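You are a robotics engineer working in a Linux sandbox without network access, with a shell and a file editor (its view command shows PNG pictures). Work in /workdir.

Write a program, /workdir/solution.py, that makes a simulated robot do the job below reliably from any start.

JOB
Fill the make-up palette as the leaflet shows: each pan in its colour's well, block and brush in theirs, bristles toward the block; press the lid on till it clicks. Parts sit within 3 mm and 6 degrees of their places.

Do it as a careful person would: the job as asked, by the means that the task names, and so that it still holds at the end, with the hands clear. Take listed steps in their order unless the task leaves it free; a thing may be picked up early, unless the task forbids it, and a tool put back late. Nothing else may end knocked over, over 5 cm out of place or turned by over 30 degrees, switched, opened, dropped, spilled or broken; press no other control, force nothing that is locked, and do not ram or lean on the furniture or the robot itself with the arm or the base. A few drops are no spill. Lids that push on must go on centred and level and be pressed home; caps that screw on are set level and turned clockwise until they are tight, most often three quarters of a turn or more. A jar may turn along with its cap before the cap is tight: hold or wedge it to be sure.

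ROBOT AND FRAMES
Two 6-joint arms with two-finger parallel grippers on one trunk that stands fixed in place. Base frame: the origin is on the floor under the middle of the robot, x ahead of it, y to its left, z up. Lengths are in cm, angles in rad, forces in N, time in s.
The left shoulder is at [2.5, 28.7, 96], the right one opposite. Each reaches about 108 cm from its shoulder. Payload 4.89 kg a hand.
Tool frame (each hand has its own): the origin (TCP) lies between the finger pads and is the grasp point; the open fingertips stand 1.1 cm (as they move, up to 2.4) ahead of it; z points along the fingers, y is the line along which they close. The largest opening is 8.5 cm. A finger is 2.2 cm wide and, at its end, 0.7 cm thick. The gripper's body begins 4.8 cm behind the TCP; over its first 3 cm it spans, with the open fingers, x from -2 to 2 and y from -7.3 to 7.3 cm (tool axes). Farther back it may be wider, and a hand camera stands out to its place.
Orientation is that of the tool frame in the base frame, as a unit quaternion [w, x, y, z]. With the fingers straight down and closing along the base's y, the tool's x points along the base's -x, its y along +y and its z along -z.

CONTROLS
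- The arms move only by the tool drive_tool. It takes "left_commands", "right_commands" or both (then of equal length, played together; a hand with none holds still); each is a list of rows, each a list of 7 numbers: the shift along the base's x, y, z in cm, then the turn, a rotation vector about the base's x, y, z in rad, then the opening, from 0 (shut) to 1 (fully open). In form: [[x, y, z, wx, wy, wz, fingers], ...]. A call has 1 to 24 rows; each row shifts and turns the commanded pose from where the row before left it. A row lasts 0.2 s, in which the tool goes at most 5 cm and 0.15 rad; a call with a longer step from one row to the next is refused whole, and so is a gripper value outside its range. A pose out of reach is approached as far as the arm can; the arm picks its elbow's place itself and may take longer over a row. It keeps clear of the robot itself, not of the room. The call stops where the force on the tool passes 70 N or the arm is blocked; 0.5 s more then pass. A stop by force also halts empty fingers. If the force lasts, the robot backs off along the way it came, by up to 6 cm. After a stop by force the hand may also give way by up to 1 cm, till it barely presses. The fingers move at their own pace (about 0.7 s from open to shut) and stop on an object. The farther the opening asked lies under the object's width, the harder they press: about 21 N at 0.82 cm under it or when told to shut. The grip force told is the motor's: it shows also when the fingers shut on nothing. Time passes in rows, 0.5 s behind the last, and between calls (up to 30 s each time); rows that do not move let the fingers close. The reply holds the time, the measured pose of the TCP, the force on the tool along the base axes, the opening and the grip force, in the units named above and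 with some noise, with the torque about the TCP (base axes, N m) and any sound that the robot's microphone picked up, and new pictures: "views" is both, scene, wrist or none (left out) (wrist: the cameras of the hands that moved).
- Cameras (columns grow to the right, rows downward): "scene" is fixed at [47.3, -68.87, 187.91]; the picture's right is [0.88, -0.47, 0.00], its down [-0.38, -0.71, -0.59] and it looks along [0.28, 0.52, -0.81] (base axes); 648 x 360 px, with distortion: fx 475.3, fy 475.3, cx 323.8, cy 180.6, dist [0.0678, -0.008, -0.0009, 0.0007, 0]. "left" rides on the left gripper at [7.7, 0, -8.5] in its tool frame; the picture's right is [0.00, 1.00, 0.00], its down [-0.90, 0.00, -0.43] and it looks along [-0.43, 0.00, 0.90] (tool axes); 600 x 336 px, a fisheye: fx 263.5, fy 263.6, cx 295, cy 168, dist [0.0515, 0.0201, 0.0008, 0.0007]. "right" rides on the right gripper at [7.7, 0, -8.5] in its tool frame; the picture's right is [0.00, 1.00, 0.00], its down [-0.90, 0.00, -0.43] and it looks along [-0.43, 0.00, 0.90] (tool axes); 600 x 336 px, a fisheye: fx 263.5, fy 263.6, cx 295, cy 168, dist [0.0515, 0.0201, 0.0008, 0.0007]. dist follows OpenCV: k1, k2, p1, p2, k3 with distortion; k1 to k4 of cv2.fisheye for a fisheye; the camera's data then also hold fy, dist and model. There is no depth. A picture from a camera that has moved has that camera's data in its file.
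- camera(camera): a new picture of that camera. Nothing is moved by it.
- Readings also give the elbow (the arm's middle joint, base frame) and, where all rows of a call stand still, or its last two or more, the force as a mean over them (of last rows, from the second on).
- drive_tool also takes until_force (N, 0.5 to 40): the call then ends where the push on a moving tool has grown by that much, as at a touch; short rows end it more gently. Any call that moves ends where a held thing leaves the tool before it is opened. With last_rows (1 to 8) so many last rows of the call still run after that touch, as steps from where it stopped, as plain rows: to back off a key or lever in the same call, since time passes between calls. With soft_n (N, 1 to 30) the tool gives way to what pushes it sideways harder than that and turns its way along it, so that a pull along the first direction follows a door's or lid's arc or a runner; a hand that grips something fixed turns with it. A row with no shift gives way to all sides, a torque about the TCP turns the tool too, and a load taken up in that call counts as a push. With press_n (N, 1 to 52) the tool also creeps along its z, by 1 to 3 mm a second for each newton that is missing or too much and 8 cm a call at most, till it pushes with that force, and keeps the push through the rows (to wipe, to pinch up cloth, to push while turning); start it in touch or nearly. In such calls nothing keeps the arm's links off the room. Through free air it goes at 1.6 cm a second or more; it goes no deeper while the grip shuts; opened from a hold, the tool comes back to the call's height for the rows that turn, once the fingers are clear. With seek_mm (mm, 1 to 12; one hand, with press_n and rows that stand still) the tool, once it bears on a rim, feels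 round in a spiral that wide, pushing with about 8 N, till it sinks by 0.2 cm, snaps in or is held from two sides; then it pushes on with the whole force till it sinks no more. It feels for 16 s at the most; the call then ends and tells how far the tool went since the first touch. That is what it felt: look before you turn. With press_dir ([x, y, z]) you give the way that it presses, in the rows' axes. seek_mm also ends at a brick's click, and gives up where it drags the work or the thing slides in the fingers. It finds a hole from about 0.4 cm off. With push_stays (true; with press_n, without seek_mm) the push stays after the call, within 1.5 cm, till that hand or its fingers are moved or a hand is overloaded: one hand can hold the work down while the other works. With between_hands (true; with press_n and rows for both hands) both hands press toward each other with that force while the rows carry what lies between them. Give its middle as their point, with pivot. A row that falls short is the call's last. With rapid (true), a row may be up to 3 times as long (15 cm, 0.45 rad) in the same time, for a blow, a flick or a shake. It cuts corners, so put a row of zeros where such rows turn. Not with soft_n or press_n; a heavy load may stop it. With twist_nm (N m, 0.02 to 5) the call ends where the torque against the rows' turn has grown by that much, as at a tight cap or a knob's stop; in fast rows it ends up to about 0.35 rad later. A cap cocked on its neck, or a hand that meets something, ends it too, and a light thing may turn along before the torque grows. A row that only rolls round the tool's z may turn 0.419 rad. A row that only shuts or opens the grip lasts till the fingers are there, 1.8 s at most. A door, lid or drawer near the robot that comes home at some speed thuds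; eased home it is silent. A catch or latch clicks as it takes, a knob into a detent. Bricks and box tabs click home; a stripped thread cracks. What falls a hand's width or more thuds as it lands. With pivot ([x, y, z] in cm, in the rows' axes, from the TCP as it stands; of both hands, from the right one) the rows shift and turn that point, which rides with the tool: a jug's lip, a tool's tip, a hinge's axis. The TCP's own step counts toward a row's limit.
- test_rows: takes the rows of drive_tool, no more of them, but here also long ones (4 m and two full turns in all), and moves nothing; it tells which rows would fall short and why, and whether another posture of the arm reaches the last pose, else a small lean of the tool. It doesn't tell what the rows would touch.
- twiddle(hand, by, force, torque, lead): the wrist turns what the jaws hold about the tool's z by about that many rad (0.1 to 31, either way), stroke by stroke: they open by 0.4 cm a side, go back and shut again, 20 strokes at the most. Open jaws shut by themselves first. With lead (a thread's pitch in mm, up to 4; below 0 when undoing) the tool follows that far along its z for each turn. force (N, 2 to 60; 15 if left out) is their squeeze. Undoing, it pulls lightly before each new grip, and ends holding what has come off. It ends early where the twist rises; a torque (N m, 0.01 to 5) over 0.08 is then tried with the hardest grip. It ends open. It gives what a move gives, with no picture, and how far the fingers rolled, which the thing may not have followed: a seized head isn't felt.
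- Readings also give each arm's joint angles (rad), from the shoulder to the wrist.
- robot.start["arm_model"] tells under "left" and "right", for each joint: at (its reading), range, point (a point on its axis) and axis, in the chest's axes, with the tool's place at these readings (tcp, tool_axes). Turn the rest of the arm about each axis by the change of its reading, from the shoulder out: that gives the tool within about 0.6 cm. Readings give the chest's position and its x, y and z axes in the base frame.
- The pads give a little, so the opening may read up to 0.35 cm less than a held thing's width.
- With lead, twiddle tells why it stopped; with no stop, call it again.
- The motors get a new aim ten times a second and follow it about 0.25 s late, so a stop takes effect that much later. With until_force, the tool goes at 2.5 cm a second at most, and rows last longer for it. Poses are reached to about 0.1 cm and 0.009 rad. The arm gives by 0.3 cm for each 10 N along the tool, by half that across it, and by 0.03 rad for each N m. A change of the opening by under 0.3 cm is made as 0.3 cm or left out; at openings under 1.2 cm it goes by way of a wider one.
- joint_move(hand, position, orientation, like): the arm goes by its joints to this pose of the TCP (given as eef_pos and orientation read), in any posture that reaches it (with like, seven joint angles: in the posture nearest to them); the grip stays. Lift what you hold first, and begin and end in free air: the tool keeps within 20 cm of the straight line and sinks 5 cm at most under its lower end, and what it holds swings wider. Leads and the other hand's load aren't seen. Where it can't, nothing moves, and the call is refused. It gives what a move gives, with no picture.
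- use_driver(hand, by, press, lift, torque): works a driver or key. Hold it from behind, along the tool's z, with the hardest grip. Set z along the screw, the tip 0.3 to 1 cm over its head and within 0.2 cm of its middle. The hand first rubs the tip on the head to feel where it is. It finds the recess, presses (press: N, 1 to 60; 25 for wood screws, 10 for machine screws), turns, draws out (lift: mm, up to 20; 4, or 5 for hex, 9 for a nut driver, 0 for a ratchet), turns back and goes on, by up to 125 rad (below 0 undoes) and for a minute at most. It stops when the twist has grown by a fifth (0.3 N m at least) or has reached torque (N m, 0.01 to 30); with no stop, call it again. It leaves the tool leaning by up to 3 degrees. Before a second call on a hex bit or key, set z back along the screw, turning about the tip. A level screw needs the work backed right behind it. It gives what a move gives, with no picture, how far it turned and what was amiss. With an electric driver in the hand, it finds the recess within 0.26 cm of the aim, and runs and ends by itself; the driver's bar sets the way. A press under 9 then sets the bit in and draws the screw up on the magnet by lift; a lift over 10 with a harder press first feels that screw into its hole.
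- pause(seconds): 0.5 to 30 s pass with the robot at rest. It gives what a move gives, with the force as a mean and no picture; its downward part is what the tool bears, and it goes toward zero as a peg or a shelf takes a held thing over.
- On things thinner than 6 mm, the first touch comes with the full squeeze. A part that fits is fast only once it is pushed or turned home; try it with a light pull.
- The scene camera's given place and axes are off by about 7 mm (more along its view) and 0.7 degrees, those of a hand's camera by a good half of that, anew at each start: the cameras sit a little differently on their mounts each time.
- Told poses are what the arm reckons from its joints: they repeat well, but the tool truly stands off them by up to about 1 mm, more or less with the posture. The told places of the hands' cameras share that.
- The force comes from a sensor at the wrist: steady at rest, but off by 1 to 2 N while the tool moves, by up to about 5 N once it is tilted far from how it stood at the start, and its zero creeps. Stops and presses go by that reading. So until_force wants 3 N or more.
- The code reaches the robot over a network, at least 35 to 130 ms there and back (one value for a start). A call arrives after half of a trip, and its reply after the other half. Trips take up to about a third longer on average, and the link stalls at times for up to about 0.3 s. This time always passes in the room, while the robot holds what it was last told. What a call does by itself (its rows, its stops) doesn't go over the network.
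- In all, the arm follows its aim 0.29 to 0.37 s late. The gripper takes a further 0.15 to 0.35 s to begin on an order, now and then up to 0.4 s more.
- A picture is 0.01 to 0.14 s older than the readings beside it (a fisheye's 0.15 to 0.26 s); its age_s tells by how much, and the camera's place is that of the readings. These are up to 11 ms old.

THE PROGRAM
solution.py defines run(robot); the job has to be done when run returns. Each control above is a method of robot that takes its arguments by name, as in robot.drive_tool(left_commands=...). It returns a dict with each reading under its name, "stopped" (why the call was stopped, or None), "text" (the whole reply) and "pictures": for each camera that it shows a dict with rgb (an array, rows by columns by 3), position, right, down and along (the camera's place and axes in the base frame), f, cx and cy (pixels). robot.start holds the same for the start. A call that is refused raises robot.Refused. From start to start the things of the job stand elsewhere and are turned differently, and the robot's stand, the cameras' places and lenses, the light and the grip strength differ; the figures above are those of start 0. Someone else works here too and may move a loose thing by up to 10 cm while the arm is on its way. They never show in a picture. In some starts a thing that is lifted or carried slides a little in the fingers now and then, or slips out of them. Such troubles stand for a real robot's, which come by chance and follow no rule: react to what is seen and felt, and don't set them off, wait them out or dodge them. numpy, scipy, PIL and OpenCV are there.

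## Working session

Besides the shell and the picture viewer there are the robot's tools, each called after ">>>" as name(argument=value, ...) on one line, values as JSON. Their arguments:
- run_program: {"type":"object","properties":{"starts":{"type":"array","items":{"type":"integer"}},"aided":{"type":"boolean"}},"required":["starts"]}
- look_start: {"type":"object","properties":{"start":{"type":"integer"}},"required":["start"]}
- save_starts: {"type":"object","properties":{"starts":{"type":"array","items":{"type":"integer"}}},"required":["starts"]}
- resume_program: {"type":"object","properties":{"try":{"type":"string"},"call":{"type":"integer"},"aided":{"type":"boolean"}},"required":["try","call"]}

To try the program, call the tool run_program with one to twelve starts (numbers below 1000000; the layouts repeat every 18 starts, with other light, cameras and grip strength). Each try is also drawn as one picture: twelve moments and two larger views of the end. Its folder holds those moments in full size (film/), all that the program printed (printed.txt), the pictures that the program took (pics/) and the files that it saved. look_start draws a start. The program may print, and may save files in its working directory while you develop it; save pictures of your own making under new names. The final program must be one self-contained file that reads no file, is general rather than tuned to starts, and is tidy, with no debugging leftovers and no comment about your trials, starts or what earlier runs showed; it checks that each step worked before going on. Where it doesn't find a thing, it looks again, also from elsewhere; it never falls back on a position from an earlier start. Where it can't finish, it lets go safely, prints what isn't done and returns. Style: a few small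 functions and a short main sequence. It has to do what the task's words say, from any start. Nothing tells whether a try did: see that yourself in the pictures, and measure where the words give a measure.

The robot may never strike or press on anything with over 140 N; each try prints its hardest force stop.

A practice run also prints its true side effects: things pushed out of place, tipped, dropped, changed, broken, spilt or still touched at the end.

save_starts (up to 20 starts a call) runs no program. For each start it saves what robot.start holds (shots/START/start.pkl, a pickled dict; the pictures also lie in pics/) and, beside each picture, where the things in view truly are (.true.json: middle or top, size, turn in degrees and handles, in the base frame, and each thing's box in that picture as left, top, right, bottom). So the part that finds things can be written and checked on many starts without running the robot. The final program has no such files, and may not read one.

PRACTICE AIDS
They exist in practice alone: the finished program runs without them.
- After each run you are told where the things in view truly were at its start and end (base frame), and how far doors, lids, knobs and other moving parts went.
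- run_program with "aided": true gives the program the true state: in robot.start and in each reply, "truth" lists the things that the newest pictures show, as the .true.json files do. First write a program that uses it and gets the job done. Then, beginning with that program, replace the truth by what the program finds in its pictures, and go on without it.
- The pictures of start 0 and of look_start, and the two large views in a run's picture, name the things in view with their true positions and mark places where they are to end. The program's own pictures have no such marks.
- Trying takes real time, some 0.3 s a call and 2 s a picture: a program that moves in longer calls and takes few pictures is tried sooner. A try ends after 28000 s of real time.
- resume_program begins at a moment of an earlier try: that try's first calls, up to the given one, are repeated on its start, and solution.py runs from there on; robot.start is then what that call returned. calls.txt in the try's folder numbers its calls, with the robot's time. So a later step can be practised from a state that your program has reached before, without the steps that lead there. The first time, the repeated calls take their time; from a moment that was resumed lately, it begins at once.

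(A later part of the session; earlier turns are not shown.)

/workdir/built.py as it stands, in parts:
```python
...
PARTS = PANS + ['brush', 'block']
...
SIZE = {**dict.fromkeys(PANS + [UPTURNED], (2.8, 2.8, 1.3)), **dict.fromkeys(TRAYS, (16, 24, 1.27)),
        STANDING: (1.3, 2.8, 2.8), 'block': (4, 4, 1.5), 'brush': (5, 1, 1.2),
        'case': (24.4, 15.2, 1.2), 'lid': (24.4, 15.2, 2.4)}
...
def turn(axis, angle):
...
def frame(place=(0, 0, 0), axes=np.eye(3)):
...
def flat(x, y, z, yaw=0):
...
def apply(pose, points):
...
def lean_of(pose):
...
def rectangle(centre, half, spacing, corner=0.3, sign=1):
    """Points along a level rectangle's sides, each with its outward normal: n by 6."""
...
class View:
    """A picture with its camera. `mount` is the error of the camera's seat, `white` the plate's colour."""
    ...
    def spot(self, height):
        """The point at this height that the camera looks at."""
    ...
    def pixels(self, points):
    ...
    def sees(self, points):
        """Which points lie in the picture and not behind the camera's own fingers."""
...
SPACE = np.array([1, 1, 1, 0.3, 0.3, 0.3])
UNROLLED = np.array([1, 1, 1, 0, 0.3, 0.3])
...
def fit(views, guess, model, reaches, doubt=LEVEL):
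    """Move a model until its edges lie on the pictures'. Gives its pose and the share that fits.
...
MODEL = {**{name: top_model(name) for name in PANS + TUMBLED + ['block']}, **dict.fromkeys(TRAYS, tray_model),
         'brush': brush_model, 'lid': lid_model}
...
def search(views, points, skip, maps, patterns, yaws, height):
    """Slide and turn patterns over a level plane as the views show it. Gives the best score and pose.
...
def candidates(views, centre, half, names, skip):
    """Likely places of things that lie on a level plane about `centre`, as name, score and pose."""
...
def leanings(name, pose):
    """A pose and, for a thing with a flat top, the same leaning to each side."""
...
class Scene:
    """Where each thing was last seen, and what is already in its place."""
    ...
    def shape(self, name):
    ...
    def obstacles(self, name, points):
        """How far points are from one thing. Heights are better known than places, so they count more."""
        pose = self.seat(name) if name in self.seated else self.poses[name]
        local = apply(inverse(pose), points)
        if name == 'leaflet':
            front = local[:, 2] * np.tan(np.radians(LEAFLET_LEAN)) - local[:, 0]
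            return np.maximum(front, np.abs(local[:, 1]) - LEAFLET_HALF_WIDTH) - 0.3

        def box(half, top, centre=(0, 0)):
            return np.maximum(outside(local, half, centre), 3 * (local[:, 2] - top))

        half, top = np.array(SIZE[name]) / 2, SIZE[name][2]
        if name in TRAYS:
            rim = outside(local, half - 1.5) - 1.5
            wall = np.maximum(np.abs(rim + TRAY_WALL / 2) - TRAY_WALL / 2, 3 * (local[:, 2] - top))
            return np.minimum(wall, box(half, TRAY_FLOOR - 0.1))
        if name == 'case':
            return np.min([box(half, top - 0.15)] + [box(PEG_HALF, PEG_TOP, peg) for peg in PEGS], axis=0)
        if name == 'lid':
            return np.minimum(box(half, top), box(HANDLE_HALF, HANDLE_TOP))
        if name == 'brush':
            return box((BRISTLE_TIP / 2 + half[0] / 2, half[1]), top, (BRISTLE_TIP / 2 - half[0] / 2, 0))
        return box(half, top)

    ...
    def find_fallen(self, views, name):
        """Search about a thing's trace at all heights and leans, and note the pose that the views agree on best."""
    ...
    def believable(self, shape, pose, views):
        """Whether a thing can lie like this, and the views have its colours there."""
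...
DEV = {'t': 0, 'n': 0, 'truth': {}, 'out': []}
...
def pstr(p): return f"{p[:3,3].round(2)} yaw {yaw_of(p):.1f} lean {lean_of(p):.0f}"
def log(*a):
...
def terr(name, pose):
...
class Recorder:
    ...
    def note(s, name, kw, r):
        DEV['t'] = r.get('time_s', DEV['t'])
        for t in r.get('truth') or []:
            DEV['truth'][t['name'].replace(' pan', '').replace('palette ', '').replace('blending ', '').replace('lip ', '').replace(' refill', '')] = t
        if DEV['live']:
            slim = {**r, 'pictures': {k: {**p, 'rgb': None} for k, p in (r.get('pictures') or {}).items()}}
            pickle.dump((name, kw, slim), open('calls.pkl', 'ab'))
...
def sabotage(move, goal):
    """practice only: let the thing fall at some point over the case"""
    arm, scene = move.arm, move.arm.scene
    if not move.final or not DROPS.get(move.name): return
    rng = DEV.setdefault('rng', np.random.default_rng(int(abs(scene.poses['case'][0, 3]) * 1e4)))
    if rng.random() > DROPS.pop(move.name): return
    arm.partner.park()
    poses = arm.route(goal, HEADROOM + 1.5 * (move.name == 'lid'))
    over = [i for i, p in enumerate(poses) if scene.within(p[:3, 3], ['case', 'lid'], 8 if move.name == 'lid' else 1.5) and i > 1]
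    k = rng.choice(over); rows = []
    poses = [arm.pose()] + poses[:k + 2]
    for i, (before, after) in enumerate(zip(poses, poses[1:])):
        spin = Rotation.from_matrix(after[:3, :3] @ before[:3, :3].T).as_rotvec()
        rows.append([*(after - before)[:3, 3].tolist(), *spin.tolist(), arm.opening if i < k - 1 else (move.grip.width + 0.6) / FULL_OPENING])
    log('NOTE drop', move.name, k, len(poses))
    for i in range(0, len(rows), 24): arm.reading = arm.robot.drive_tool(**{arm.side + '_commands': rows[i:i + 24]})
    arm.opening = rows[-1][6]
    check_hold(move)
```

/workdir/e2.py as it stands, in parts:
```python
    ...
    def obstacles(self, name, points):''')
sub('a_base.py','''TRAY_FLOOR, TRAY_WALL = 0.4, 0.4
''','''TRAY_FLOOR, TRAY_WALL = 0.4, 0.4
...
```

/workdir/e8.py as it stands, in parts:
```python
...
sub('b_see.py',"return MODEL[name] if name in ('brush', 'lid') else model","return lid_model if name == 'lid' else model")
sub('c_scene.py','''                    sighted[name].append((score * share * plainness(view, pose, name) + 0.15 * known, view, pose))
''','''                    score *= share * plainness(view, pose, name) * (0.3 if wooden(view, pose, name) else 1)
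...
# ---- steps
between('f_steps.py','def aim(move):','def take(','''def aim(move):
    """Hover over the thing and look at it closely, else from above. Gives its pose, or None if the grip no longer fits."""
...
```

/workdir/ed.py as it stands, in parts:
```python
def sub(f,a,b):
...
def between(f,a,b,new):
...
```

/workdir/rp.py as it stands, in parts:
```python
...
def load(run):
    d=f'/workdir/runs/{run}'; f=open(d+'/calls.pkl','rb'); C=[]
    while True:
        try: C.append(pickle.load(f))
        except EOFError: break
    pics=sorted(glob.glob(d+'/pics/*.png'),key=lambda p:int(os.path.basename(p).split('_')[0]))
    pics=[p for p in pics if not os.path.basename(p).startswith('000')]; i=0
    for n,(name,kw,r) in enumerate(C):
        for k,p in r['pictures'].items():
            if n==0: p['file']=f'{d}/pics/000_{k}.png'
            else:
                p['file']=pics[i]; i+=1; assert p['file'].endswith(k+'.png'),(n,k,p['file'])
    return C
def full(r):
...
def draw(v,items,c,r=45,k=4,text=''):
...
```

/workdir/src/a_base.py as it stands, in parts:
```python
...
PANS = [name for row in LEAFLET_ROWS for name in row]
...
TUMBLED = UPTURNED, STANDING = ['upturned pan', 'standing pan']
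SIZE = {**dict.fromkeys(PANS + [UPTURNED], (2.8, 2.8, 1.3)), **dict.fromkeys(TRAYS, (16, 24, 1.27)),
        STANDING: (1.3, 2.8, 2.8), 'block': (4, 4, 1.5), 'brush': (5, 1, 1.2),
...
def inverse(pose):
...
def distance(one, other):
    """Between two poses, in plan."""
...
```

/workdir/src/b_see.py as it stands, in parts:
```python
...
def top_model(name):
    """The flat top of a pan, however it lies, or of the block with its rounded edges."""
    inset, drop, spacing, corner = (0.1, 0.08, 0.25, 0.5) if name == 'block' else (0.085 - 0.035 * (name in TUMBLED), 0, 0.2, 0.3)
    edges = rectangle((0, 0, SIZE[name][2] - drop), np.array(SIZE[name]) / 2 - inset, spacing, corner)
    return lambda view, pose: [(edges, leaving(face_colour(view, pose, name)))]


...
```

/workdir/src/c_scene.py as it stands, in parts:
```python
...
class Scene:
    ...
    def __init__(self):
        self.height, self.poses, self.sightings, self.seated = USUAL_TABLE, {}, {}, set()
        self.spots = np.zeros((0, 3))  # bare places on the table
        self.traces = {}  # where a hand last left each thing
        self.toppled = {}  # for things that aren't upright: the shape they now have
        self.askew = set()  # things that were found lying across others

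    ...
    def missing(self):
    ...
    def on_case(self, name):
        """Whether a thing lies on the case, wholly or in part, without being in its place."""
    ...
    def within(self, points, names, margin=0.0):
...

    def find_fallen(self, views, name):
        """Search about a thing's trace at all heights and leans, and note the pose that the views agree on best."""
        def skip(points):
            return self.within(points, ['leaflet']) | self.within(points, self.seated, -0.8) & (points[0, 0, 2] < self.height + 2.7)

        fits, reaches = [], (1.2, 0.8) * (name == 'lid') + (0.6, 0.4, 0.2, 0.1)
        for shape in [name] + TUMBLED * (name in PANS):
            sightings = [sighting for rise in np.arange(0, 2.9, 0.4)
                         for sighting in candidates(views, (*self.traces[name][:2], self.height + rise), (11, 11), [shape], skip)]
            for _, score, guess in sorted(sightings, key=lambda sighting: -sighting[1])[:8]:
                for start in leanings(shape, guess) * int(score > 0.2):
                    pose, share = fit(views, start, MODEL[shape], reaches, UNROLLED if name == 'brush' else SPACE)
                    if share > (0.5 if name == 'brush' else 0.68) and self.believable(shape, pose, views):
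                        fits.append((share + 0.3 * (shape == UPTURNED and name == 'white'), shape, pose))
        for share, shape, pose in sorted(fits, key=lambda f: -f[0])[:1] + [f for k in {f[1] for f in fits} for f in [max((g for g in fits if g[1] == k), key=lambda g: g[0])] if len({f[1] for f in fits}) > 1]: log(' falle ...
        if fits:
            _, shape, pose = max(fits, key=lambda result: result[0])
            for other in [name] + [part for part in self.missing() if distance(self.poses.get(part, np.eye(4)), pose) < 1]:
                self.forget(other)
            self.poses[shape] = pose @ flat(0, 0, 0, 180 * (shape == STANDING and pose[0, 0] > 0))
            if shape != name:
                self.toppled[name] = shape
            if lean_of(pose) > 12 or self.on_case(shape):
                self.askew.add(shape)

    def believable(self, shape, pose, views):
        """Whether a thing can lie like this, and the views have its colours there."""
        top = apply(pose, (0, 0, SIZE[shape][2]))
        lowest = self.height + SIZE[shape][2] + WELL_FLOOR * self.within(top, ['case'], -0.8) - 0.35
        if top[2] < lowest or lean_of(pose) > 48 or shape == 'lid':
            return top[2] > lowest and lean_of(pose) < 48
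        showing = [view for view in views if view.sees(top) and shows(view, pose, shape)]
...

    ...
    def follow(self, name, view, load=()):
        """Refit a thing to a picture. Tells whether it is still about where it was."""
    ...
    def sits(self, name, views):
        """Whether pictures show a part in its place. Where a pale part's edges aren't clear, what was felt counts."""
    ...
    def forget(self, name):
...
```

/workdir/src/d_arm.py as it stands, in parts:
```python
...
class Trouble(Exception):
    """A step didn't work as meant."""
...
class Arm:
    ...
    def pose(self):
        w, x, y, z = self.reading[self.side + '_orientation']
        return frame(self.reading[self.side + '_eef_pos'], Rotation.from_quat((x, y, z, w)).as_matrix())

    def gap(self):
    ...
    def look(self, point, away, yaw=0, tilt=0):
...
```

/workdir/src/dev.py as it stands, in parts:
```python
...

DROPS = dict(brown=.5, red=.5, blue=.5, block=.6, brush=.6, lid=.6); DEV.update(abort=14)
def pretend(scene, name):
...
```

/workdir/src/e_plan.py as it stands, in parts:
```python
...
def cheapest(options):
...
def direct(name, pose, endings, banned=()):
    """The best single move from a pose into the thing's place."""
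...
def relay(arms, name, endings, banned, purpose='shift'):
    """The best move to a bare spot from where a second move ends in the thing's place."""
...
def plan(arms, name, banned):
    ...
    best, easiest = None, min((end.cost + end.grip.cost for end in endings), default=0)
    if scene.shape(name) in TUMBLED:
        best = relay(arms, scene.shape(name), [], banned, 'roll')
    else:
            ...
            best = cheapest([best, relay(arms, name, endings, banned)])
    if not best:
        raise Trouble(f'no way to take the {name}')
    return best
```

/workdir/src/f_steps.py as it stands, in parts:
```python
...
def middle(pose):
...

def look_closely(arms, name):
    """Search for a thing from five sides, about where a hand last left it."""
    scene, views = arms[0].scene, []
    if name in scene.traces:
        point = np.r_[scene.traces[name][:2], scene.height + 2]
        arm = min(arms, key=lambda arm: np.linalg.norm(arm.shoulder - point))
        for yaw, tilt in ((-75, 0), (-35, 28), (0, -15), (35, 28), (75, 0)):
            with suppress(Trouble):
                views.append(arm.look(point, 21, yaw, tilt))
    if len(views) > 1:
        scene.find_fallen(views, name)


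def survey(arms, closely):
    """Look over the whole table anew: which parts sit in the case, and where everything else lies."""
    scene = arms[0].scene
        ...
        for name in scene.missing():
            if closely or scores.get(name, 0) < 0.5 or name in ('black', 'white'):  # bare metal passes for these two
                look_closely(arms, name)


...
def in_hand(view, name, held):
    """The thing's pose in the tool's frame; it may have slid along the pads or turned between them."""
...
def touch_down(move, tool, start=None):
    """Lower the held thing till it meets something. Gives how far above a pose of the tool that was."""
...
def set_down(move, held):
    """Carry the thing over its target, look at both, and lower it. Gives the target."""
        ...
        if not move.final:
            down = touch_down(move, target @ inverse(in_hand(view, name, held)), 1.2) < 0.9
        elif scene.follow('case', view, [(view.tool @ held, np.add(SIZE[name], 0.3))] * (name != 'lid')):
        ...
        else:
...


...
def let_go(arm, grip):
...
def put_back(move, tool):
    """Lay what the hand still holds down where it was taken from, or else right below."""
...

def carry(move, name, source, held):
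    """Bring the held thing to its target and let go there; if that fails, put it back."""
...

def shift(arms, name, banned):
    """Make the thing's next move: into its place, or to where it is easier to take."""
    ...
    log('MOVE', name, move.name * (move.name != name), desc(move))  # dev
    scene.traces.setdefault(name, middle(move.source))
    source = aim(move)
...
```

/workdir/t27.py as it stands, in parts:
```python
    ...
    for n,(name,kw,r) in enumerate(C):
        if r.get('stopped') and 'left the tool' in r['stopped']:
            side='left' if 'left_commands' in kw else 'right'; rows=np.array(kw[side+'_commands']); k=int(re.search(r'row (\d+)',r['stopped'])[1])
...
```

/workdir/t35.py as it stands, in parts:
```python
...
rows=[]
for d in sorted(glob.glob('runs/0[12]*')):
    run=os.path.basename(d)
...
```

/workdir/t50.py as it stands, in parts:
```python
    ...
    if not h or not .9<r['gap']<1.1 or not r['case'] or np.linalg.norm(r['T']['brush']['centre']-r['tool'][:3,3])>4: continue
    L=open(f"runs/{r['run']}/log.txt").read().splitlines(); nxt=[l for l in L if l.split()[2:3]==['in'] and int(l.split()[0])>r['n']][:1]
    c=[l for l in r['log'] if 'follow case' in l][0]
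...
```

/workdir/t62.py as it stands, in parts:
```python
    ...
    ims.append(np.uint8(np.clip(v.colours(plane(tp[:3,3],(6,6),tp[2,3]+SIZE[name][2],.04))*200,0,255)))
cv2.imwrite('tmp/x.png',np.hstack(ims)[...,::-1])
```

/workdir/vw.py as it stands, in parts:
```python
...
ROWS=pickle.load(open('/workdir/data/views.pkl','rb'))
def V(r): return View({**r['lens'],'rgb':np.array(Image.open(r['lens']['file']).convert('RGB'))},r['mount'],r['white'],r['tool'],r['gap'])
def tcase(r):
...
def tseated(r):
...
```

```bash
cd /workdir; cat > t64.py <<'E'
from rp import *
def nm(t): return t['name'].replace(' pan', '').replace('palette ', '').replace('blending ', '').replace('lip ', '').replace(' refill', '')
for d in sorted(glob.glob('runs/0[12]*')):
    if not os.path.exists(d+'/log.txt') or d[5:8]<'013': continue
    L=open(d+'/log.txt').read().splitlines(); C=None; name=None
    for l in L:
        w=l.split()
        if len(w)>3 and w[2]=='MOVE': name=w[3]; n0=int(w[0]); side='left' if re.search(r' L-?\d',l) else 'right'; sab=False
        if 'NOTE drop' in l: sab=True
        if 'TROUBLE' in l and ('slipped' in l or 'left the tool' in l):
            if C is None:
                f=open(d+'/calls.pkl','rb'); C=[]
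                while True:
                    try: C.append(pickle.load(f))
                    except EOFError: break
            n=int(w[0]); stop=np.array(C[n][2][side+'_eef_pos'])
            src=[t for c in C[:n0+1] for t in c[2].get('truth') or [] if nm(t)==name]
            aft=[t for c in C[n+1:n+16] for t in c[2].get('truth') or [] if nm(t)==name]
            if not aft or not src: print(d,name,'none'); continue
            u=(stop-src[-1]['centre'])[:2]; D=np.linalg.norm(u); u/=D; e=(aft[-1]['centre']-stop)[:2]
            print(d[5:],n,name,'sab' if sab else 'REAL',f'way {D:.0f} along {e@u:.0f} side {np.cross(u,e):.0f} z {aft[-1]["centre"][2]} tilt {aft[-1]["tilt"]}')
E
python3 t64.py 2>&1 | grep -v Warn | awk '{printf "%s | ", $0; if (NR%2==0) print ""}'
```

```text
  print(d[5:],n,name,'sab' if sab else 'REAL',f'way {D:.0f} along {e@u:.0f} side {np.cross(u,e):.0f} z {aft[-1]["centre"][2]} tilt {aft[-1]["tilt"]}') | 013_start0 195 beige REAL way 0 along -0 side -1 z 75.7 tilt 15 | 
014_start18 212 lid REAL way 21 along -7 side -0 z 76.9 tilt 8 | 014_start20 167 brush REAL way 37 along -2 side 1 z 75.8 tilt 0 | 
014_start23 197 brush REAL way 23 along -9 side 0 z 75.0 tilt 0 | 014_start24 26 black REAL way 33 along 0 side -0 z 78.6 tilt 0 | 
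016_start19 121 purple sab way 18 along -1 side 1 z 75.9 tilt 1 | 016_start19 170 teal sab way 13 along -12 side 1 z 75.0 tilt 180 | 
016_start19 232 green sab way 39 along -2 side -0 z 75.9 tilt 0 | 016_start19 271 brush sab way 17 along 1 side -2 z 75.7 tilt 90 | 
016_start19 335 block sab way 17 along -4 side 2 z 76.0 tilt 151 | 016_start22 130 purple sab way 30 along -21 side 18 z 77.9 tilt 2 | 
016_start22 174 teal sab way 16 along -9 side 0 z 75.4 tilt 90 | 016_start22 257 green sab way 37 along -7 side 1 z 75.2 tilt 31 | 
016_start22 312 brush sab way 24 along -8 side 1 z 74.5 tilt 90 | 016_start22 389 block sab way 20 along -8 side 0 z 76.0 tilt 39 | 
016_start26 28 black REAL way 37 along 0 side 0 z 75.4 tilt 0 | 016_start26 164 green sab way 33 along -30 side 24 z 77.9 tilt 2 | 
016_start26 202 brush sab way 20 along -9 side 4 z 74.6 tilt 180 | 016_start27 192 brush sab way 16 along 1 side -2 z 75.9 tilt 180 | 
016_start27 228 block sab way 21 along -12 side -1 z 75.6 tilt 158 | 016_start28 142 green sab way 37 along -26 side 28 z 78.0 tilt 1 | 
016_start28 190 brush sab way 25 along 1 side -1 z 79.0 tilt 179 | 016_start28 217 block sab way 32 along 12 side -29 z 78.1 tilt 1 | 
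016_start28 275 lid sab way 12 along 8 side -0 z 79.9 tilt 1 | 016_start29 127 teal sab way 15 along 23 side -29 z 77.9 tilt 1 | 
016_start29 166 green sab way 37 along -8 side -1 z 76.4 tilt 28 | 016_start29 305 brush sab way 25 along -5 side -2 z 75.4 tilt 88 | 
016_start29 340 block sab way 33 along -8 side 1 z 76.1 tilt 37 | 016_start30 172 green sab way 34 along -21 side 24 z 77.7 tilt 1 | 
016_start30 230 brush sab way 22 along -6 side -3 z 74.6 tilt 180 | 016_start30 295 block sab way 13 along 18 side 0 z 78.5 tilt 0 | 
016_start30 329 lid sab way 18 along -18 side -1 z 77.0 tilt 0 | 016_start31 104 purple sab way 20 along -26 side 10 z 77.8 tilt 0 | 
016_start31 160 green sab way 31 along -1 side 0 z 75.9 tilt 180 | 016_start31 223 brush sab way 15 along -5 side -0 z 74.5 tilt 90 | 
016_start31 300 block sab way 29 along -12 side 0 z 76.8 tilt 0 | 016_start32 145 teal sab way 13 along 24 side -23 z 77.8 tilt 1 | 
016_start32 182 green sab way 26 along -23 side 23 z 77.9 tilt 1 | 016_start32 238 brush sab way 17 along -0 side -1 z 76.3 tilt 131 | 
016_start33 76 red sab way 19 along -11 side -1 z 74.6 tilt 180 | 016_start33 255 green sab way 36 along 0 side -0 z 78.6 tilt 0 | 
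016_start33 294 brush sab way 23 along -7 side -1 z 74.6 tilt 0 | 016_start34 109 purple sab way 21 along -0 side 0 z 78.5 tilt 1 | 
016_start34 171 green sab way 20 along -12 side -2 z 75.4 tilt 90 | 016_start34 233 brush sab way 17 along -3 side -1 z 75.8 tilt 180 | 
016_start35 153 brush sab way 13 along -3 side -1 z 74.6 tilt 0 | 016_start35 218 block sab way 13 along -4 side 0 z 75.7 tilt 147 | 
017_start41 151 brush REAL way 7 along 2 side -13 z 77.7 tilt 89 | 017_start41 176 brush REAL way 15 along -0 side -1 z 76.3 tilt 51 | 
019_start51 224 lid REAL way 11 along 9 side 0 z 78.7 tilt 0 | 019_start53 63 white REAL way 35 along -31 side 14 z 76.8 tilt 1 | 
019_start53 171 teal REAL way 18 along 0 side 0 z 75.4 tilt 0 | 019_start72 221 brush REAL way 18 along -9 side 1 z 74.5 tilt 90 | 
019_start73 200 lid REAL way 13 along -31 side 2 z 78.4 tilt 1 | 020_start87 56 beige REAL way 20 along -6 side -0 z 75.4 tilt 90 | 
022_start62 45 brown sab way 27 along -29 side 13 z 76.7 tilt 2 | 022_start62 112 red sab way 16 along -0 side -0 z 75.9 tilt 1 | 
022_start62 250 lid sab way 15 along -8 side -0 z 77.1 tilt 9 | 022_start63 67 beige REAL way 26 along -2 side 1 z 75.9 tilt 0 | 
022_start63 137 red sab way 17 along -10 side 1 z 74.6 tilt 180 | 022_start63 305 block sab way 17 along -8 side 1 z 75.8 tilt 44 | 
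022_start64 47 brown sab way 41 along -4 side -1 z 76.7 tilt 0 | 022_start64 141 pink REAL way 21 along 0 side -0 z 75.7 tilt 12 | 
022_start64 219 blue sab way 24 along 0 side 0 z 77.4 tilt 1 | 022_start64 276 brush sab way 16 along -16 side 0 z 76.6 tilt 0 | 
022_start64 312 block sab way 21 along -6 side -0 z 75.8 tilt 33 | 022_start67 46 brown sab way 20 along 11 side -1 z 76.6 tilt 1 | 
022_start67 183 brush sab way 13 along -3 side -1 z 74.5 tilt 90 | 022_start68 98 red sab way 17 along -5 side 0 z 75.9 tilt 0 | 
022_start68 184 blue sab way 25 along -3 side 0 z 75.9 tilt 0 | 022_start68 249 brush sab way 16 along -4 side -0 z 74.6 tilt 0 | 
022_start68 358 lid sab way 20 along -5 side 0 z 77.1 tilt 7 | 022_start69 47 brown sab way 39 along -10 side -2 z 75.7 tilt 16 | 
022_start69 222 brush sab way 24 along -4 side 1 z 75.6 tilt 90 | 022_start69 315 block sab way 38 along -5 side -1 z 76.8 tilt 0 | 
022_start70 47 brown sab way 33 along -9 side -1 z 74.6 tilt 180 | 022_start70 173 red sab way 9 along -3 side 0 z 75.9 tilt 0 | 
022_start71 47 brown sab way 27 along 0 side -1 z 75.4 tilt 0 | 022_start71 93 red sab way 18 along -11 side 3 z 74.6 tilt 180 | 
022_start71 243 brush sab way 15 along -3 side -1 z 75.8 tilt 0 | 
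```

```bash
cd /workdir; grep -v "part [a-z]* 0\|keep\|sits\|follow case" runs/022_start69/log.txt | awk '$1>=215' | grep -i "brush\|held\| in \|gap\|down" | cut -c1-150 | head -40; cat > t65.py <<'E'
from rp import *
run,name,n0,n1=sys.argv[1],sys.argv[2],int(sys.argv[3]),int(sys.argv[4])
C=load(run); ims=[]
def nm(t): return t['name'].replace(' pan', '').replace('palette ', '').replace('blending ', '').replace('lip ', '').replace(' refill', '')
t=[t for c in C[n0:n1+1] for t in c[2].get('truth') or [] if nm(t)==name][-1]; print(t)
for n in range(n0,n1+1):
    for k,p in full(C[n][2])['pictures'].items():
        v=View(p); c=v.pixels(np.array(t['centre']))
        if v.sees(np.array(t['centre'])): ims.append(draw(v,[],c,r=64,k=2,text=str(n))[::-1,::-1])
ims=ims[-10:]; ims+=[ims[0]*0]*(-len(ims)%5)
cv2.imwrite('tmp/x.png',np.vstack([np.hstack(ims[i:i+5]) for i in range(0,len(ims),5)])[...,::-1])
E
python3 t65.py 022_start69 brush 223 238
```

```text
215  624s MOVE brush  R20/33>3c1.1
218  630s  down [ 0.   -0.02  0.01] [ 0.3 -0.3 -0.1] False [-1.8, 0.7, -1.7]
219  632s  gap 1.01 40.6 [-1.6, 0.6, -0.9]
219  632s NOTE drop brush 7 10
222  638s TROUBLE the brush slipped out
238  714s TROUBLE the brush is not to be seen
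265  817s TROUBLE the brush is not to be seen
280  887s TROUBLE the brush is not to be seen
307  990s  fallen brush brush 0.85 [79.85 11.87 74.69] yaw -4.9 lean 18 E[0.1 0.1 0. ] -90 tilt90
311 1005s  down [-0.12 -0.01 -0.01] [ 0.1  0.2 -0.2] False [0.4, -0.7, 0.2]
312 1008s  gap 3.47 15.4 [1.1, -0.5, 2.9]
343 1171s  down [-0.05 -0.03 -0.01] [-0.1 -0.   0.1] False [0.2, -1.6, 1.2]
344 1174s  gap 3.47 15.3 [0.4, -1.4, 1.1]
345 1177s  held 0.21 [-0.06  0.   -0.  ] [-0. -0.  0.] E[ 0.01 -0.06  0.  ] -0 tilt1 gap 3.47
347 1181s  in [-0.01 -0.01 -0.01] [-0.1  0.   0. ] True [-0.5, -1.2, 2.2]
367 1268s  down [-0.01 -0.01  0.03] [-0.4 -0.1 -0.3] False [0.1, -1.1, -0.1]
368 1271s  gap 3.47 15.0 [-0.2, -1.6, 2.6]
369 1274s  held 0.83 [-0.13  0.08 -0.01] [-0.   0.3 -0. ] E[0.1  0.14 0.06] 0 tilt1 gap 3.47
371 1278s  in [-0.01 -0.03  0.33] [ 0.1 -0.3 -0.1] True [0.3, -2.0, -0.1]
373 1285s  in [0.03 0.05 0.07] [0.  0.4 0.3] True [0.1, -2.3, 1.5]
390 1350s  fallen brush brush 0.52 [79.36 11.96 75.26] yaw -6.0 lean 2 E[-0.13  0.14  0.23] -91 tilt90
390 1350s MOVE brush  L-2/-6>-27c2.5 relay
391 1358s  follow brush 1.00 [ 0.06 -0.01  0.  ] [-0.   0.   0.2] E[-0.07  0.13  0.23] -91 tilt90
393 1361s  down [ 0.03 -0.    0.02] [ 0.1  0.4 -0.1] False [-0.3, -1.2, 1.5]
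394 1363s  gap 1.21 40.6 [-0.2, -1.4, 1.1]
395 1366s  held 0.55 [-0.17  0.07 -0.  ] [-0.  -0.2 -0. ] E[-0.19  0.19  0.31] -91 tilt90 gap 1.21
397 1368s  in [0.04 0.01 1.27] [-0.1 -0.3 -0. ] True [-0.2, -1.3, 1.1]
398 1370s  held 0.60 [-0.19  0.1  -0.  ] [-0.  -0.2 -0. ] E[-0.23  0.18  0.37] -91 tilt90 gap 1.21
400 1373s  in [0.01 0.   1.23] [ 0.3  0.  -0. ] True [0.0, -1.3, 1.6]
401 1375s  held 0.60 [-0.21  0.07 -0.  ] [-0.  -0.2 -0. ] E[-0.15  0.22  0.35] -91 tilt90 gap 1.21
403 1377s  in [ 0.01 -0.01  1.22] [-0.4  0.1 -0. ] True [0.3, -1.0, 2.3]
407 1386s TROUBLE the brush does not go in
422 1447s TROUBLE the brush is not to be seen
437 1513s TROUBLE the brush is not to be seen
452 1579s TROUBLE the brush is not to be seen
{'name': 'lip brush', 'centre': [80.6, 11.7, 75.6], 'size': [1.0, 7.2, 1.2], 'yaw': -5.0, 'tilt': 90, 'foot_top_z': [74.0, 77.2]}
```

View /workdir/tmp/x.png

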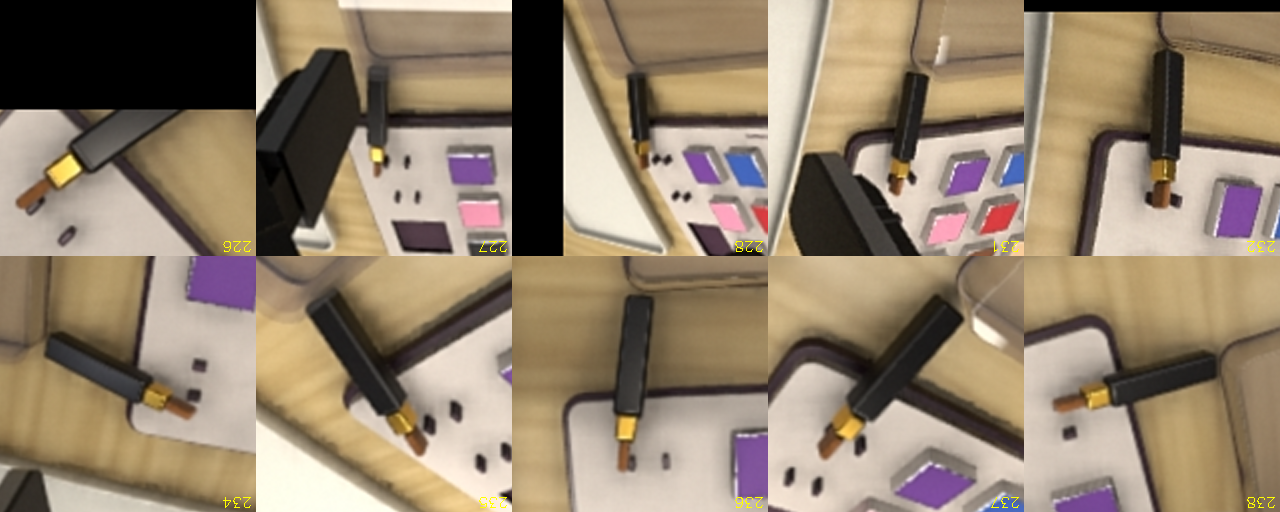

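```bash
cd /workdir; cat vw.py t35.py tl.py t57.py; (time python3 t35.py) 2>&1 | tail -5
```

```text
from rp import *
ROWS=pickle.load(open('/workdir/data/views.pkl','rb'))
def V(r): return View({**r['lens'],'rgb':np.array(Image.open(r['lens']['file']).convert('RGB'))},r['mount'],r['white'],r['tool'],r['gap'])
def tcase(r):
    t=r['T']['case']; return flat(*t['centre'][:2],r['h'],t['yaw'])
def tseated(r):
    c=tcase(r); out=set()
    for n in PARTS:
        t=r['T'].get(n)
        if t and np.linalg.norm(apply(c@flat(*SEAT[n]),(1.1*(n=='brush'),0,SIZE[n][2]/2))-t['centre'])<.4: out.add(n)
    return out
def row(run,n): return next(r for r in ROWS if r['run']==run and r['n']==n)
from t34 import *
import pickle
# all pictures of the case with many seated parts
rows=[]
for d in sorted(glob.glob('runs/0[12]*')):
    run=os.path.basename(d)
    if run<'016': continue
    try: S=setup(run)
    except Exception as e: print(run,e); continue
    L,C,M,W,h=S
    if len(M)<2: continue
    ns=sorted({int(l.split()[0]) for l in L if ' follow case' in l}); T={}
    for k,(_,_,r) in enumerate(C):
        for t in r.get('truth') or []: T[short(t['name'])]=t
        if r['pictures'] and 'scene' not in r['pictures']:
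            side=list(r['pictures'])[0]
            if k>20: rows.append(dict(run=run,n=k,side=side,lens={**r['pictures'][side],'rgb':None},mount=M[side],white=W[side],tool=toolpose(r,side),gap=r[side+'_finger_gap'],T=dict(T),h=h,case=k in ns,fresh=[short(t['name']) for t in r.get('truth') or []],log=[l[10:] for l in L if l.split()[0]==str(k)]))
pickle.dump(rows,open('data/views.pkl','wb')); print(len(rows),sum(r['case'] for r in rows))
import sys,pickle,glob,numpy as np,cv2
from PIL import Image
G={}
def build():
    return '\n\n'.join(open(f).read() for f in sorted(glob.glob('/workdir/src/[a-z]_*.py'))+['/workdir/src/dev.py'])
exec(compile(build(),'built.py','exec'),globals())
open('/workdir/built.py','w').write(build())
def toolpose(r,side):
    w,x,y,z=r[side+'_orientation']; return frame(r[side+'_eef_pos'],Rotation.from_quat([x,y,z,w]).as_matrix())
def mk(r,side=None,mount=np.eye(4),white=200):
    side=side or list(r['pictures'])[0]
    if side=='scene': return View(r['pictures'][side])
    return View(r['pictures'][side],mount,white,toolpose(r,side),r[side+'_finger_gap'])
def data(s): return pickle.load(open(f'/workdir/data/v{s}.pkl','rb'))
def truth(V):
    T={}
    for r in V.values():
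        for t in r['truth']: T[t['name'].replace(' pan','').replace('palette ','').replace('blending ','').replace('lip ','').replace(' refill','')]=t
    return T
def sheet(ims,n,f='tmp/sheet.png'):
    ims=[np.clip(i,0,255).astype(np.uint8) for i in ims]; ims=[np.dstack([i]*3) if i.ndim==2 else i for i in ims]
    while len(ims)%n: ims.append(np.zeros_like(ims[0]))
    Image.fromarray(np.vstack([np.hstack(ims[i:i+n]) for i in range(0,len(ims),n)])).save('/workdir/'+f)
np.set_printoptions(suppress=True,linewidth=200)

def mkc(r,c):
    side=list(r['pictures'])[0]; return mk(r,side,c[side],c['w'+side])
def tpose(T,n):
    t=T[n]; p=flat(*t['centre'][:2],t['foot_top_z'][0],t['yaw'])
    return p@flat(0,-1.1,0,90) if n=='brush' else p
from vw import *
seen={}
for r in ROWS:
    for n in r['fresh']:
        t=r['T'][n]
        if n in PANS+['block'] and t['tilt']>20 and r['gap']>8:
            seen.setdefault((r['run'],n,tuple(t['centre']),t['tilt']),[]).append(r['n'])
for k,v in seen.items():
    r=row(k[0],v[0]); c=inverse(tcase(r)); print(k,r['T'][k[1]]['yaw'],'incase',apply(c,k[2]).round(1),v[:12],len(v))
print(r['T'][k[1]])
pickle.dump(seen,open('tmp/tumbled.pkl','wb'))
7176 2708

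real	0m13.436s
user	0m11.:00s
sys	0m0.755s
```

```bash
cd /workdir; cat > t66.py <<'E'
from vw import *
import time
from multiprocessing import Pool
def sets():
    out=[];done=set()
    R=[r for r in ROWS if r['run']>='021']
    for i in range(len(R)-4):
        g=R[i:i+5]
        if g[0]['run']!=g[4]['run'] or any(r['gap']<8 for r in g): continue
        sp=[View({**r['lens'],'rgb':np.zeros((2,2,3))}).spot(r['h']+2) for r in g]
        if np.ptp(sp,axis=0).max()>.8 or len({r['side'] for r in g})>1: continue
        r=g[-1]; st=tseated(r)
        for n in PARTS+['lid']:
            t=r['T'][n]
            if n in st or n not in r['fresh'] or np.abs(np.array(t['centre'])-sp[0])[:2].max()>10.5: continue
            if t['tilt']>4 or t['centre'][2]>(75.3 if n!='lid' else 76.1):
                k=(r['run'],n,tuple(np.round(t['centre'])))
                if k not in done: done.add(k); out.append((g,n,sp[0]))
    return out
def work(a):
    g,n,sp=a; r=g[-1]; t=r['T'][n]; sc=Scene(); sc.height=r['h']; sc.poses['case']=tcase(r); sc.seated=tseated(r); sc.traces[n]=TR(sp); DEV['quiet']=True
    t0=time.time(); sc.find_fallen([V(x) for x in g],n); sh=sc.shape(n); p=sc.poses.get(sh)
    e=None if p is None else (apply(p,(1.1*(n=='brush'),0,SIZE[sh][2]/2+.7*(n=='lid')))-t['centre']).round(1)
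    return f"{r['run'][4:]} {r['n']} {n} z{t['centre'][2]} tilt{t['tilt']} off{(np.array(t['centre'])-sp)[:2].round()} -> {sh if sh!=n else ''} {e} lean {p is not None and round(lean_of(p))} {time.time()-t0:.0f}s"
TR=lambda p:p
if __name__=='__main__':
    S=[s for s in sets() if len(sys.argv)<2 or re.search(sys.argv[1],s[1])]
    for x in Pool(2).imap(work,S): print(x,flush=True)
E
OMP_NUM_THREADS=1 python3 t66.py
```

```text
start55 186 beige z75.4 tilt90 off[-0. -2.] -> standing pan [-0.1  0.  -0. ] lean 4 28s
start62 127 red z75.9 tilt1 off[0. 0.] ->  [-0.   0.1  0. ] lean 2 40s
start62 265 brush z75.8 tilt0 off[ 2. -8.] ->  [-0.   0.1  0. ] lean 1 4s
start62 265 lid z77.1 tilt9 off[-8. -2.] ->  [0.  0.1 0.2] lean 9 9s
start63 82 beige z75.9 tilt0 off[0. 2.] ->  [-0.2 -0.  -0. ] lean 3 48s
start63 152 red z74.6 tilt180 off[ 1. 10.] ->  None lean False 41s
start63 320 red z74.6 tilt180 off[1. 9.] -> upturned pan [-0.1  0.  -0. ] lean 4 38s
start63 325 block z75.8 tilt44 off[1. 9.] ->  [ 0.   0.3 -0.4] lean 28 14s
start64 62 brown z76.7 tilt0 off[1. 1.] ->  [-0.1  0.   0. ] lean 1 45s
start64 156 pink z75.7 tilt12 off[ 0. -0.] ->  [-0.1  0.  -0.1] lean 13 48s
start64 327 block z75.8 tilt33 off[-0.  6.] ->  [-0.1 -0.1  0.1] lean 30 14s
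start67 198 brush z74.5 tilt90 off[ 2. -2.] ->  [ 0.1 -0.2 -0. ] lean 1 4s
start68 113 red z75.9 tilt0 off[0. 5.] ->  [-0.1  0.1  0.1] lean 1 37s
start68 199 blue z75.9 tilt0 off[-1.  3.] ->  [-0.1  0.1  0.1] lean 1 40s
start68 373 lid z77.1 tilt7 off[-5.  0.] ->  [-0.1  0.   0.2] lean 7 7s
start69 62 brown z75.7 tilt16 off[ -1. -10.] ->  [0.1 0.1 0. ] lean 16 40s
start69 238 brush z75.6 tilt90 off[-5. -1.] ->  [0.1 0.1 0. ] lean 18 4s
start69 330 block z76.8 tilt0 off[0. 1.] ->  [ 0.   0.1 -0.1] lean 1 11s
start70 62 brown z74.6 tilt180 off[-3. -9.] ->  None lean False 35s
start70 223 red z75.9 tilt0 off[-0.  3.] ->  [0.  0.1 0.1] lean 1 35s
start71 264 brush z75.8 tilt0 off[ 3. -3.] ->  [0.1 0.1 0.1] lean 1 4s
```

```bash
cd /workdir; cat > t67.py <<'E'
from t66 import *
for run,n in (('022_start69',238),('022_start69',265),('022_start69',280),('022_start69',307),('022_start69',390),('022_start69',422),('022_start69',437)):
    g=[row(run,k) for k in range(n-4,n+1)]; views=[V(x) for x in g]; r=g[-1]; t=r['T']['brush']
    sc=Scene(); sc.height=r['h']; sc.poses['case']=tcase(r); sp=views[0].spot(76)
    S=[s for rise in np.arange(0,2.9,.4) for s in candidates(views,(*sp[:2],sc.height+rise),(11,11),['brush'],lambda p:np.zeros(p.shape[:2],bool))]
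    print(n,t['centre'],t['yaw'],t['tilt'],sp.round())
    for _,score,guess in sorted(S,key=lambda s:-s[1])[:3]:
        txt=''
        for pitch in (0,-20,20):
            st=guess@flat(0,0,.6)@frame(axes=turn('y',pitch))@flat(0,0,-.6)
            p,sh=fit(views,st,MODEL['brush'],(.6,.4,.2,.1),UNROLLED); txt+=f' | {sh:.2f} l{lean_of(p):.0f} {sc.believable("brush",p,views)} {np.linalg.norm(apply(p,(1.1,0,.6))-t["centre"]):.1f}'
        print(f'  {score:.2f}',pstr(guess),txt)
E
python3 t67.py
```

```text
238 [80.6, 11.7, 75.6] -5.0 90 [86. 13. 76.]
  0.25 [79.43 11.93 76.02] yaw -4.0 lean 0  | 0.47 l2 True 0.3 | 0.49 l18 False 1.3 | 0.41 l8 True 0.4
  0.17 [79.43 11.73 75.62] yaw -4.0 lean 0  | 0.86 l18 True 0.1 | 0.86 l18 True 0.1 | 0.86 l18 True 0.1
  0.15 [79.43 12.33 76.42] yaw -12.0 lean 0  | 0.48 l18 False 1.3 | 0.40 l28 False 1.1 | 0.33 l26 True 0.8
265 [80.6, 11.7, 75.6] -5.0 90 [85. 13. 76.]
  0.21 [79.46 11.94 76.02] yaw -4.0 lean 0  | 0.50 l2 True 0.3 | 0.50 l18 False 1.3 | 0.44 l6 True 0.4
  0.17 [79.46 11.74 75.62] yaw -4.0 lean 0  | 0.83 l18 True 0.1 | 0.84 l18 True 0.1 | 0.83 l18 True 0.1
  0.14 [79.46 12.34 76.42] yaw -12.0 lean 0  | 0.47 l18 False 1.3 | 0.28 l20 False 1.3 | 0.36 l27 True 0.8
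280 [80.6, 11.7, 75.6] -5.0 90 [85. 13. 76.]
  0.23 [79.45 11.92 76.02] yaw -4.0 lean 0  | 0.47 l2 True 0.3 | 0.49 l18 False 1.3 | 0.43 l5 True 0.4
  0.18 [79.45 11.72 75.62] yaw -4.0 lean 0  | 0.87 l18 True 0.1 | 0.88 l18 True 0.1 | 0.46 l3 True 0.2
  0.13 [79.45 12.32 76.42] yaw -12.0 lean 0  | 0.47 l18 False 1.3 | 0.28 l20 False 1.2 | 0.35 l27 True 0.8
307 [80.6, 11.7, 75.6] -5.0 90 [85. 13. 76.]
  0.24 [79.49 11.88 76.02] yaw -4.0 lean 0  | 0.49 l1 True 0.3 | 0.41 l25 False 1.4 | 0.42 l6 True 0.4
  0.17 [79.49 11.88 75.62] yaw -4.0 lean 0  | 0.87 l18 True 0.1 | 0.88 l18 True 0.1 | 0.48 l2 True 0.2
  0.13 [79.49 12.48 76.42] yaw -12.0 lean 0  | 0.43 l4 True 0.6 | 0.43 l3 True 0.6 | 0.27 l22 True 0.9
390 [80.6, 11.7, 75.6] -5.0 90 [85. 13. 76.]
  0.23 [79.48 11.9  76.02] yaw -4.0 lean 0  | 0.52 l2 True 0.3 | 0.47 l19 False 1.4 | 0.49 l4 True 0.4
  0.18 [79.48 11.9  75.62] yaw -4.0 lean 0  | 0.86 l18 True 0.1 | 0.87 l18 True 0.1 | 0.86 l18 True 0.1
  0.14 [79.48 12.3  76.42] yaw -12.0 lean 0  | 0.45 l15 False 1.2 | 0.40 l27 False 1.1 | 0.34 l30 False 0.8
422 [80.6, 11.9, 75.6] -7.0 90 [80. 12. 76.]
  0.19 [79.49 11.92 76.02] yaw -4.0 lean 0  | 0.48 l1 True 0.2 | 0.58 l19 True 0.6 | 0.40 l21 True 0.7
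  0.17 [79.49 11.92 75.62] yaw -4.0 lean 0  | 0.70 l16 True 0.1 | 0.70 l15 True 0.1 | 0.44 l17 True 0.2
  0.12 [79.29 12.52 76.42] yaw -12.0 lean 0  | 0.38 l9 True 1.0 | 0.54 l1 True 0.3 | 0.40 l26 True 0.9
437 [80.6, 11.9, 75.6] -7.0 90 [80. 12. 76.]
  0.21 [79.43 12.01 76.02] yaw -4.0 lean 0  | 0.47 l3 True 0.4 | 0.65 l9 True 0.1 | 0.43 l22 True 0.7
  0.15 [79.63 12.01 75.62] yaw -4.0 lean 0  | 0.68 l13 True 0.1 | 0.82 l18 True 0.1 | 0.42 l20 True 0.1
  0.12 [79.43 12.41 76.42] yaw -12.0 lean 0  | 0.49 l15 True 0.7 | 0.38 l28 False 1.2 | 0.40 l26 True 0.9
```

```bash
cd /workdir; python3 - <<'E'
from ed import *
between('c_scene.py','    def find_fallen(','    def believable(','''    def fallen_fits(self, views, centre, shape):
        """Search about a point at all heights and leans. Gives the poses that the views agree on, each with its share."""
        def skip(points):
            low = points[0, 0, 2] < self.height + 2.7
            return self.within(points, ['leaflet']) | self.within(points, self.seated, -0.8) & low

        least, enough, doubt = (0.1, 0.5, UNROLLED) if shape == 'brush' else (0.2, 0.68, SPACE)
        reaches = (1.2, 0.8) * (shape == 'lid') + (0.6, 0.4, 0.2, 0.1)
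        sightings = [sighting for rise in np.arange(0, 2.9, 0.4)
                     for sighting in candidates(views, (*centre[:2], self.height + rise), (11, 11), [shape], skip)]
        for _, score, guess in sorted(sightings, key=lambda sighting: -sighting[1])[:8]:
            for start in leanings(shape, guess) if score > least else ():
                pose, share = fit(views, start, MODEL[shape], reaches, doubt)
                if share > enough and self.believable(shape, pose, views):
                    yield share, pose

    def find_fallen(self, views, centre, name):
        """Note how a thing lies near a point, upright or not. Tells whether it was found."""
        fits = [(share + 0.3 * (shape == UPTURNED and name in LIKE_METAL), shape, pose)
                for shape in [name] + TUMBLED * (name in PANS) for share, pose in self.fallen_fits(views, centre, shape)]
        for share, shape, pose in sorted(fits, key=lambda f: -f[0])[:1] + [f for k in {f[1] for f in fits} for f in [max((g for g in fits if g[1] == k), key=lambda g: g[0])] if len({f[1] for f in fits}) > 1]: log(' fallen', name, shape, f'{share:.2f}', pstr(pose), terr(name, pose @ flat(0, 0, SIZE[shape][2] / 2 - SIZE[name][2] / 2)))  # dev
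        if not fits:
            return False
        _, shape, pose = max(fits, key=lambda result: result[0])
        for other in self.missing() + [name]:
            if other == name or other in self.poses and distance(self.poses[other], pose) < 1:
                self.forget(other)
        self.poses[shape] = pose @ flat(0, 0, 0, 180 * (shape == STANDING and pose[0, 0] > 0))
        if shape != name:
            self.toppled[name] = shape
        if lean_of(pose) > 12 or self.on_case(shape):
            self.askew.add(shape)
        return True

''')
sub('c_scene.py',"self.traces = {}  # where a hand last left each thing","self.traces = {}  # for each thing that a hand went for: the places where it may have been left")
sub('a_base.py',"SIZE = {**dict.fromkeys(PANS + [UPTURNED]","LIKE_METAL = ['black', 'white']  # what a pan's bare underside looks like from aside and from above\nSIZE = {**dict.fromkeys(PANS + [UPTURNED]")
sub('f_steps.py',"name in ('black', 'white'):  # bare metal passes for these two","name in LIKE_METAL:")
between('f_steps.py','def look_closely(','def survey(','''def look_closely(arms, name):
    """Search for a thing from five sides, where a hand may have left it."""
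    scene = arms[0].scene
    for trace in scene.traces.get(name, ()):
        point, views = np.r_[trace[:2], scene.height + 2], []
        arm = min(arms, key=lambda arm: np.linalg.norm(arm.shoulder - point))
        for yaw, tilt in ((-75, 0), (-35, 28), (0, -15), (35, 28), (75, 0)):
            with suppress(Trouble):
                views.append(arm.look(point, 21, yaw, tilt))
        if len(views) > 1 and scene.find_fallen(views, point, name):
            scene.traces[name] = [middle(scene.poses[scene.shape(name)])]
            return


''')
between('f_steps.py','def carry(','def shift(','''def trail(start, end):
    """Where a thing that was lost on the way is likely to lie: somewhat behind the hand."""
    way = middle(end) - middle(start)
    shares = np.minimum(np.array([4.5, 12]) / (distance(start, end) + 0.1), 1)
    return [middle(end) - share * way for share in shares[:1 + (distance(start, end) > 8)]]


def carry(move, name, source, held):
    """Bring the held thing to its target and let go there; if that fails, put it back."""
    arm, scene, taken_at = move.arm, move.arm.scene, move.arm.pose()
    scene.forget(name)
    if name == 'brush' and 1.12 < arm.gap() < 1.3:
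        scene.toppled[name] = name
        move = move._replace(target=source, final=False) if move.final else move
    try:
        pose = set_down(move, held) @ inverse(move.grip.tip)
        view = let_go(arm, move.grip)
    except Trouble:
        put_back(move, taken_at)
        scene.poses[name], scene.traces[name] = source, trail(taken_at, arm.pose())
        raise
    scene.traces[name] = [middle(pose)]
    if move.name == UPTURNED:
        scene.toppled[name] = STANDING
        if DEV.pop('forget', 0): raise Trouble('test')  # dev
    if move.name != STANDING:
        scene.poses[scene.shape(name)] = pose
    if move.final:
        scene.seated.add(name)
        if name != 'lid' and not (scene.follow('case', view) and scene.sits(name, [view])):
            raise Trouble(f'the {name} does not sit in its place')


''')
sub('f_steps.py',"scene.traces.setdefault(name, middle(move.source))","scene.traces.setdefault(name, [middle(move.source)])")
sub('f_steps.py',"down = touch_down(move, target @ inverse(in_hand(view, name, held)), 1.2) < 0.9","down = touch_down(move, target @ inverse(in_hand(view, name, held))) < (1.7 if name == 'brush' else 0.9)")
E
sed -i 's/sc.traces\[n\]=TR(sp); //; s/sc.find_fallen(\[V(x) for x in g\],n)/sc.find_fallen([V(x) for x in g],sp,n)/' t66.py; python3 mk.py; OMP_NUM_THREADS=1 python3 t66.py 'brush|lid'; awk 'length>125 && !/# dev$/ {print FILENAME": "FNR": "length}' src/[a-f]_*.py
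```

```text
1648 lines
start62 265 brush z75.8 tilt0 off[ 2. -8.] ->  [-0.   0.1  0. ] lean 1 5s
start62 265 lid z77.1 tilt9 off[-8. -2.] ->  [0.  0.1 0.2] lean 9 9s
start67 198 brush z74.5 tilt90 off[ 2. -2.] ->  [ 0.1 -0.2 -0. ] lean 1 4s
start68 373 lid z77.1 tilt7 off[-5.  0.] ->  [-0.1  0.   0.2] lean 7 8s
start69 238 brush z75.6 tilt90 off[-5. -1.] ->  [0.1 0.1 0. ] lean 18 5s
start71 264 brush z75.8 tilt0 off[ 3. -3.] ->  [0.1 0.1 0.1] lean 1 5s
src/b_see.py: 187: 130
src/c_scene.py: 179: 126
src/e_plan.py: 134: 140
```

```bash
cd /workdir; python3 - <<'E'
from ed import *
sub('dev.py',"DROPS = dict(brown=.5, red=.5, blue=.5, block=.6, brush=.6, lid=.6)","DROPS = dict(black=.3, beige=.3, white=.4, yellow=.4, teal=.4, green=.4, block=.5, brush=.6, lid=.5)")
sub('b_see.py',"""    inset, drop, spacing, corner = (0.1, 0.08, 0.25, 0.5) if name == 'block' else (0.085 - 0.035 * (name in TUMBLED), 0, 0.2, 0.3)
    edges = rectangle((0, 0, SIZE[name][2] - drop), np.array(SIZE[name]) / 2 - inset, spacing, corner)
""","""    half, top = np.array(SIZE[name]) / 2, SIZE[name][2]
    if name == 'block':
        edges = rectangle((0, 0, top - 0.08), half - 0.1, 0.25, corner=0.5)
    else:
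        edges = rectangle((0, 0, top), half - (0.05 if name in TUMBLED else 0.085), 0.2)
""")
between('e_plan.py',"    if scene.shape(name) in TUMBLED:\n","    if not best:\n        raise","""    lies_free = name in scene.poses and lean_of(scene.poses[name]) < 12 and not scene.on_case(name)
    if scene.shape(name) in TUMBLED:
        best = relay(arms, scene.shape(name), [], banned, 'roll')
    else:
        if lies_free and name in scene.toppled:
            best = relay(arms, name, endings, banned, 'roll')
        elif lies_free:
            best = direct(name, scene.poses[name], endings, banned)
        if not best or best.final and best.cost > easiest + 2 and name != 'lid':
            best = cheapest([best, relay(arms, name, endings, banned)])
""")
E
python3 mk.py
```

```text
1654 lines
```

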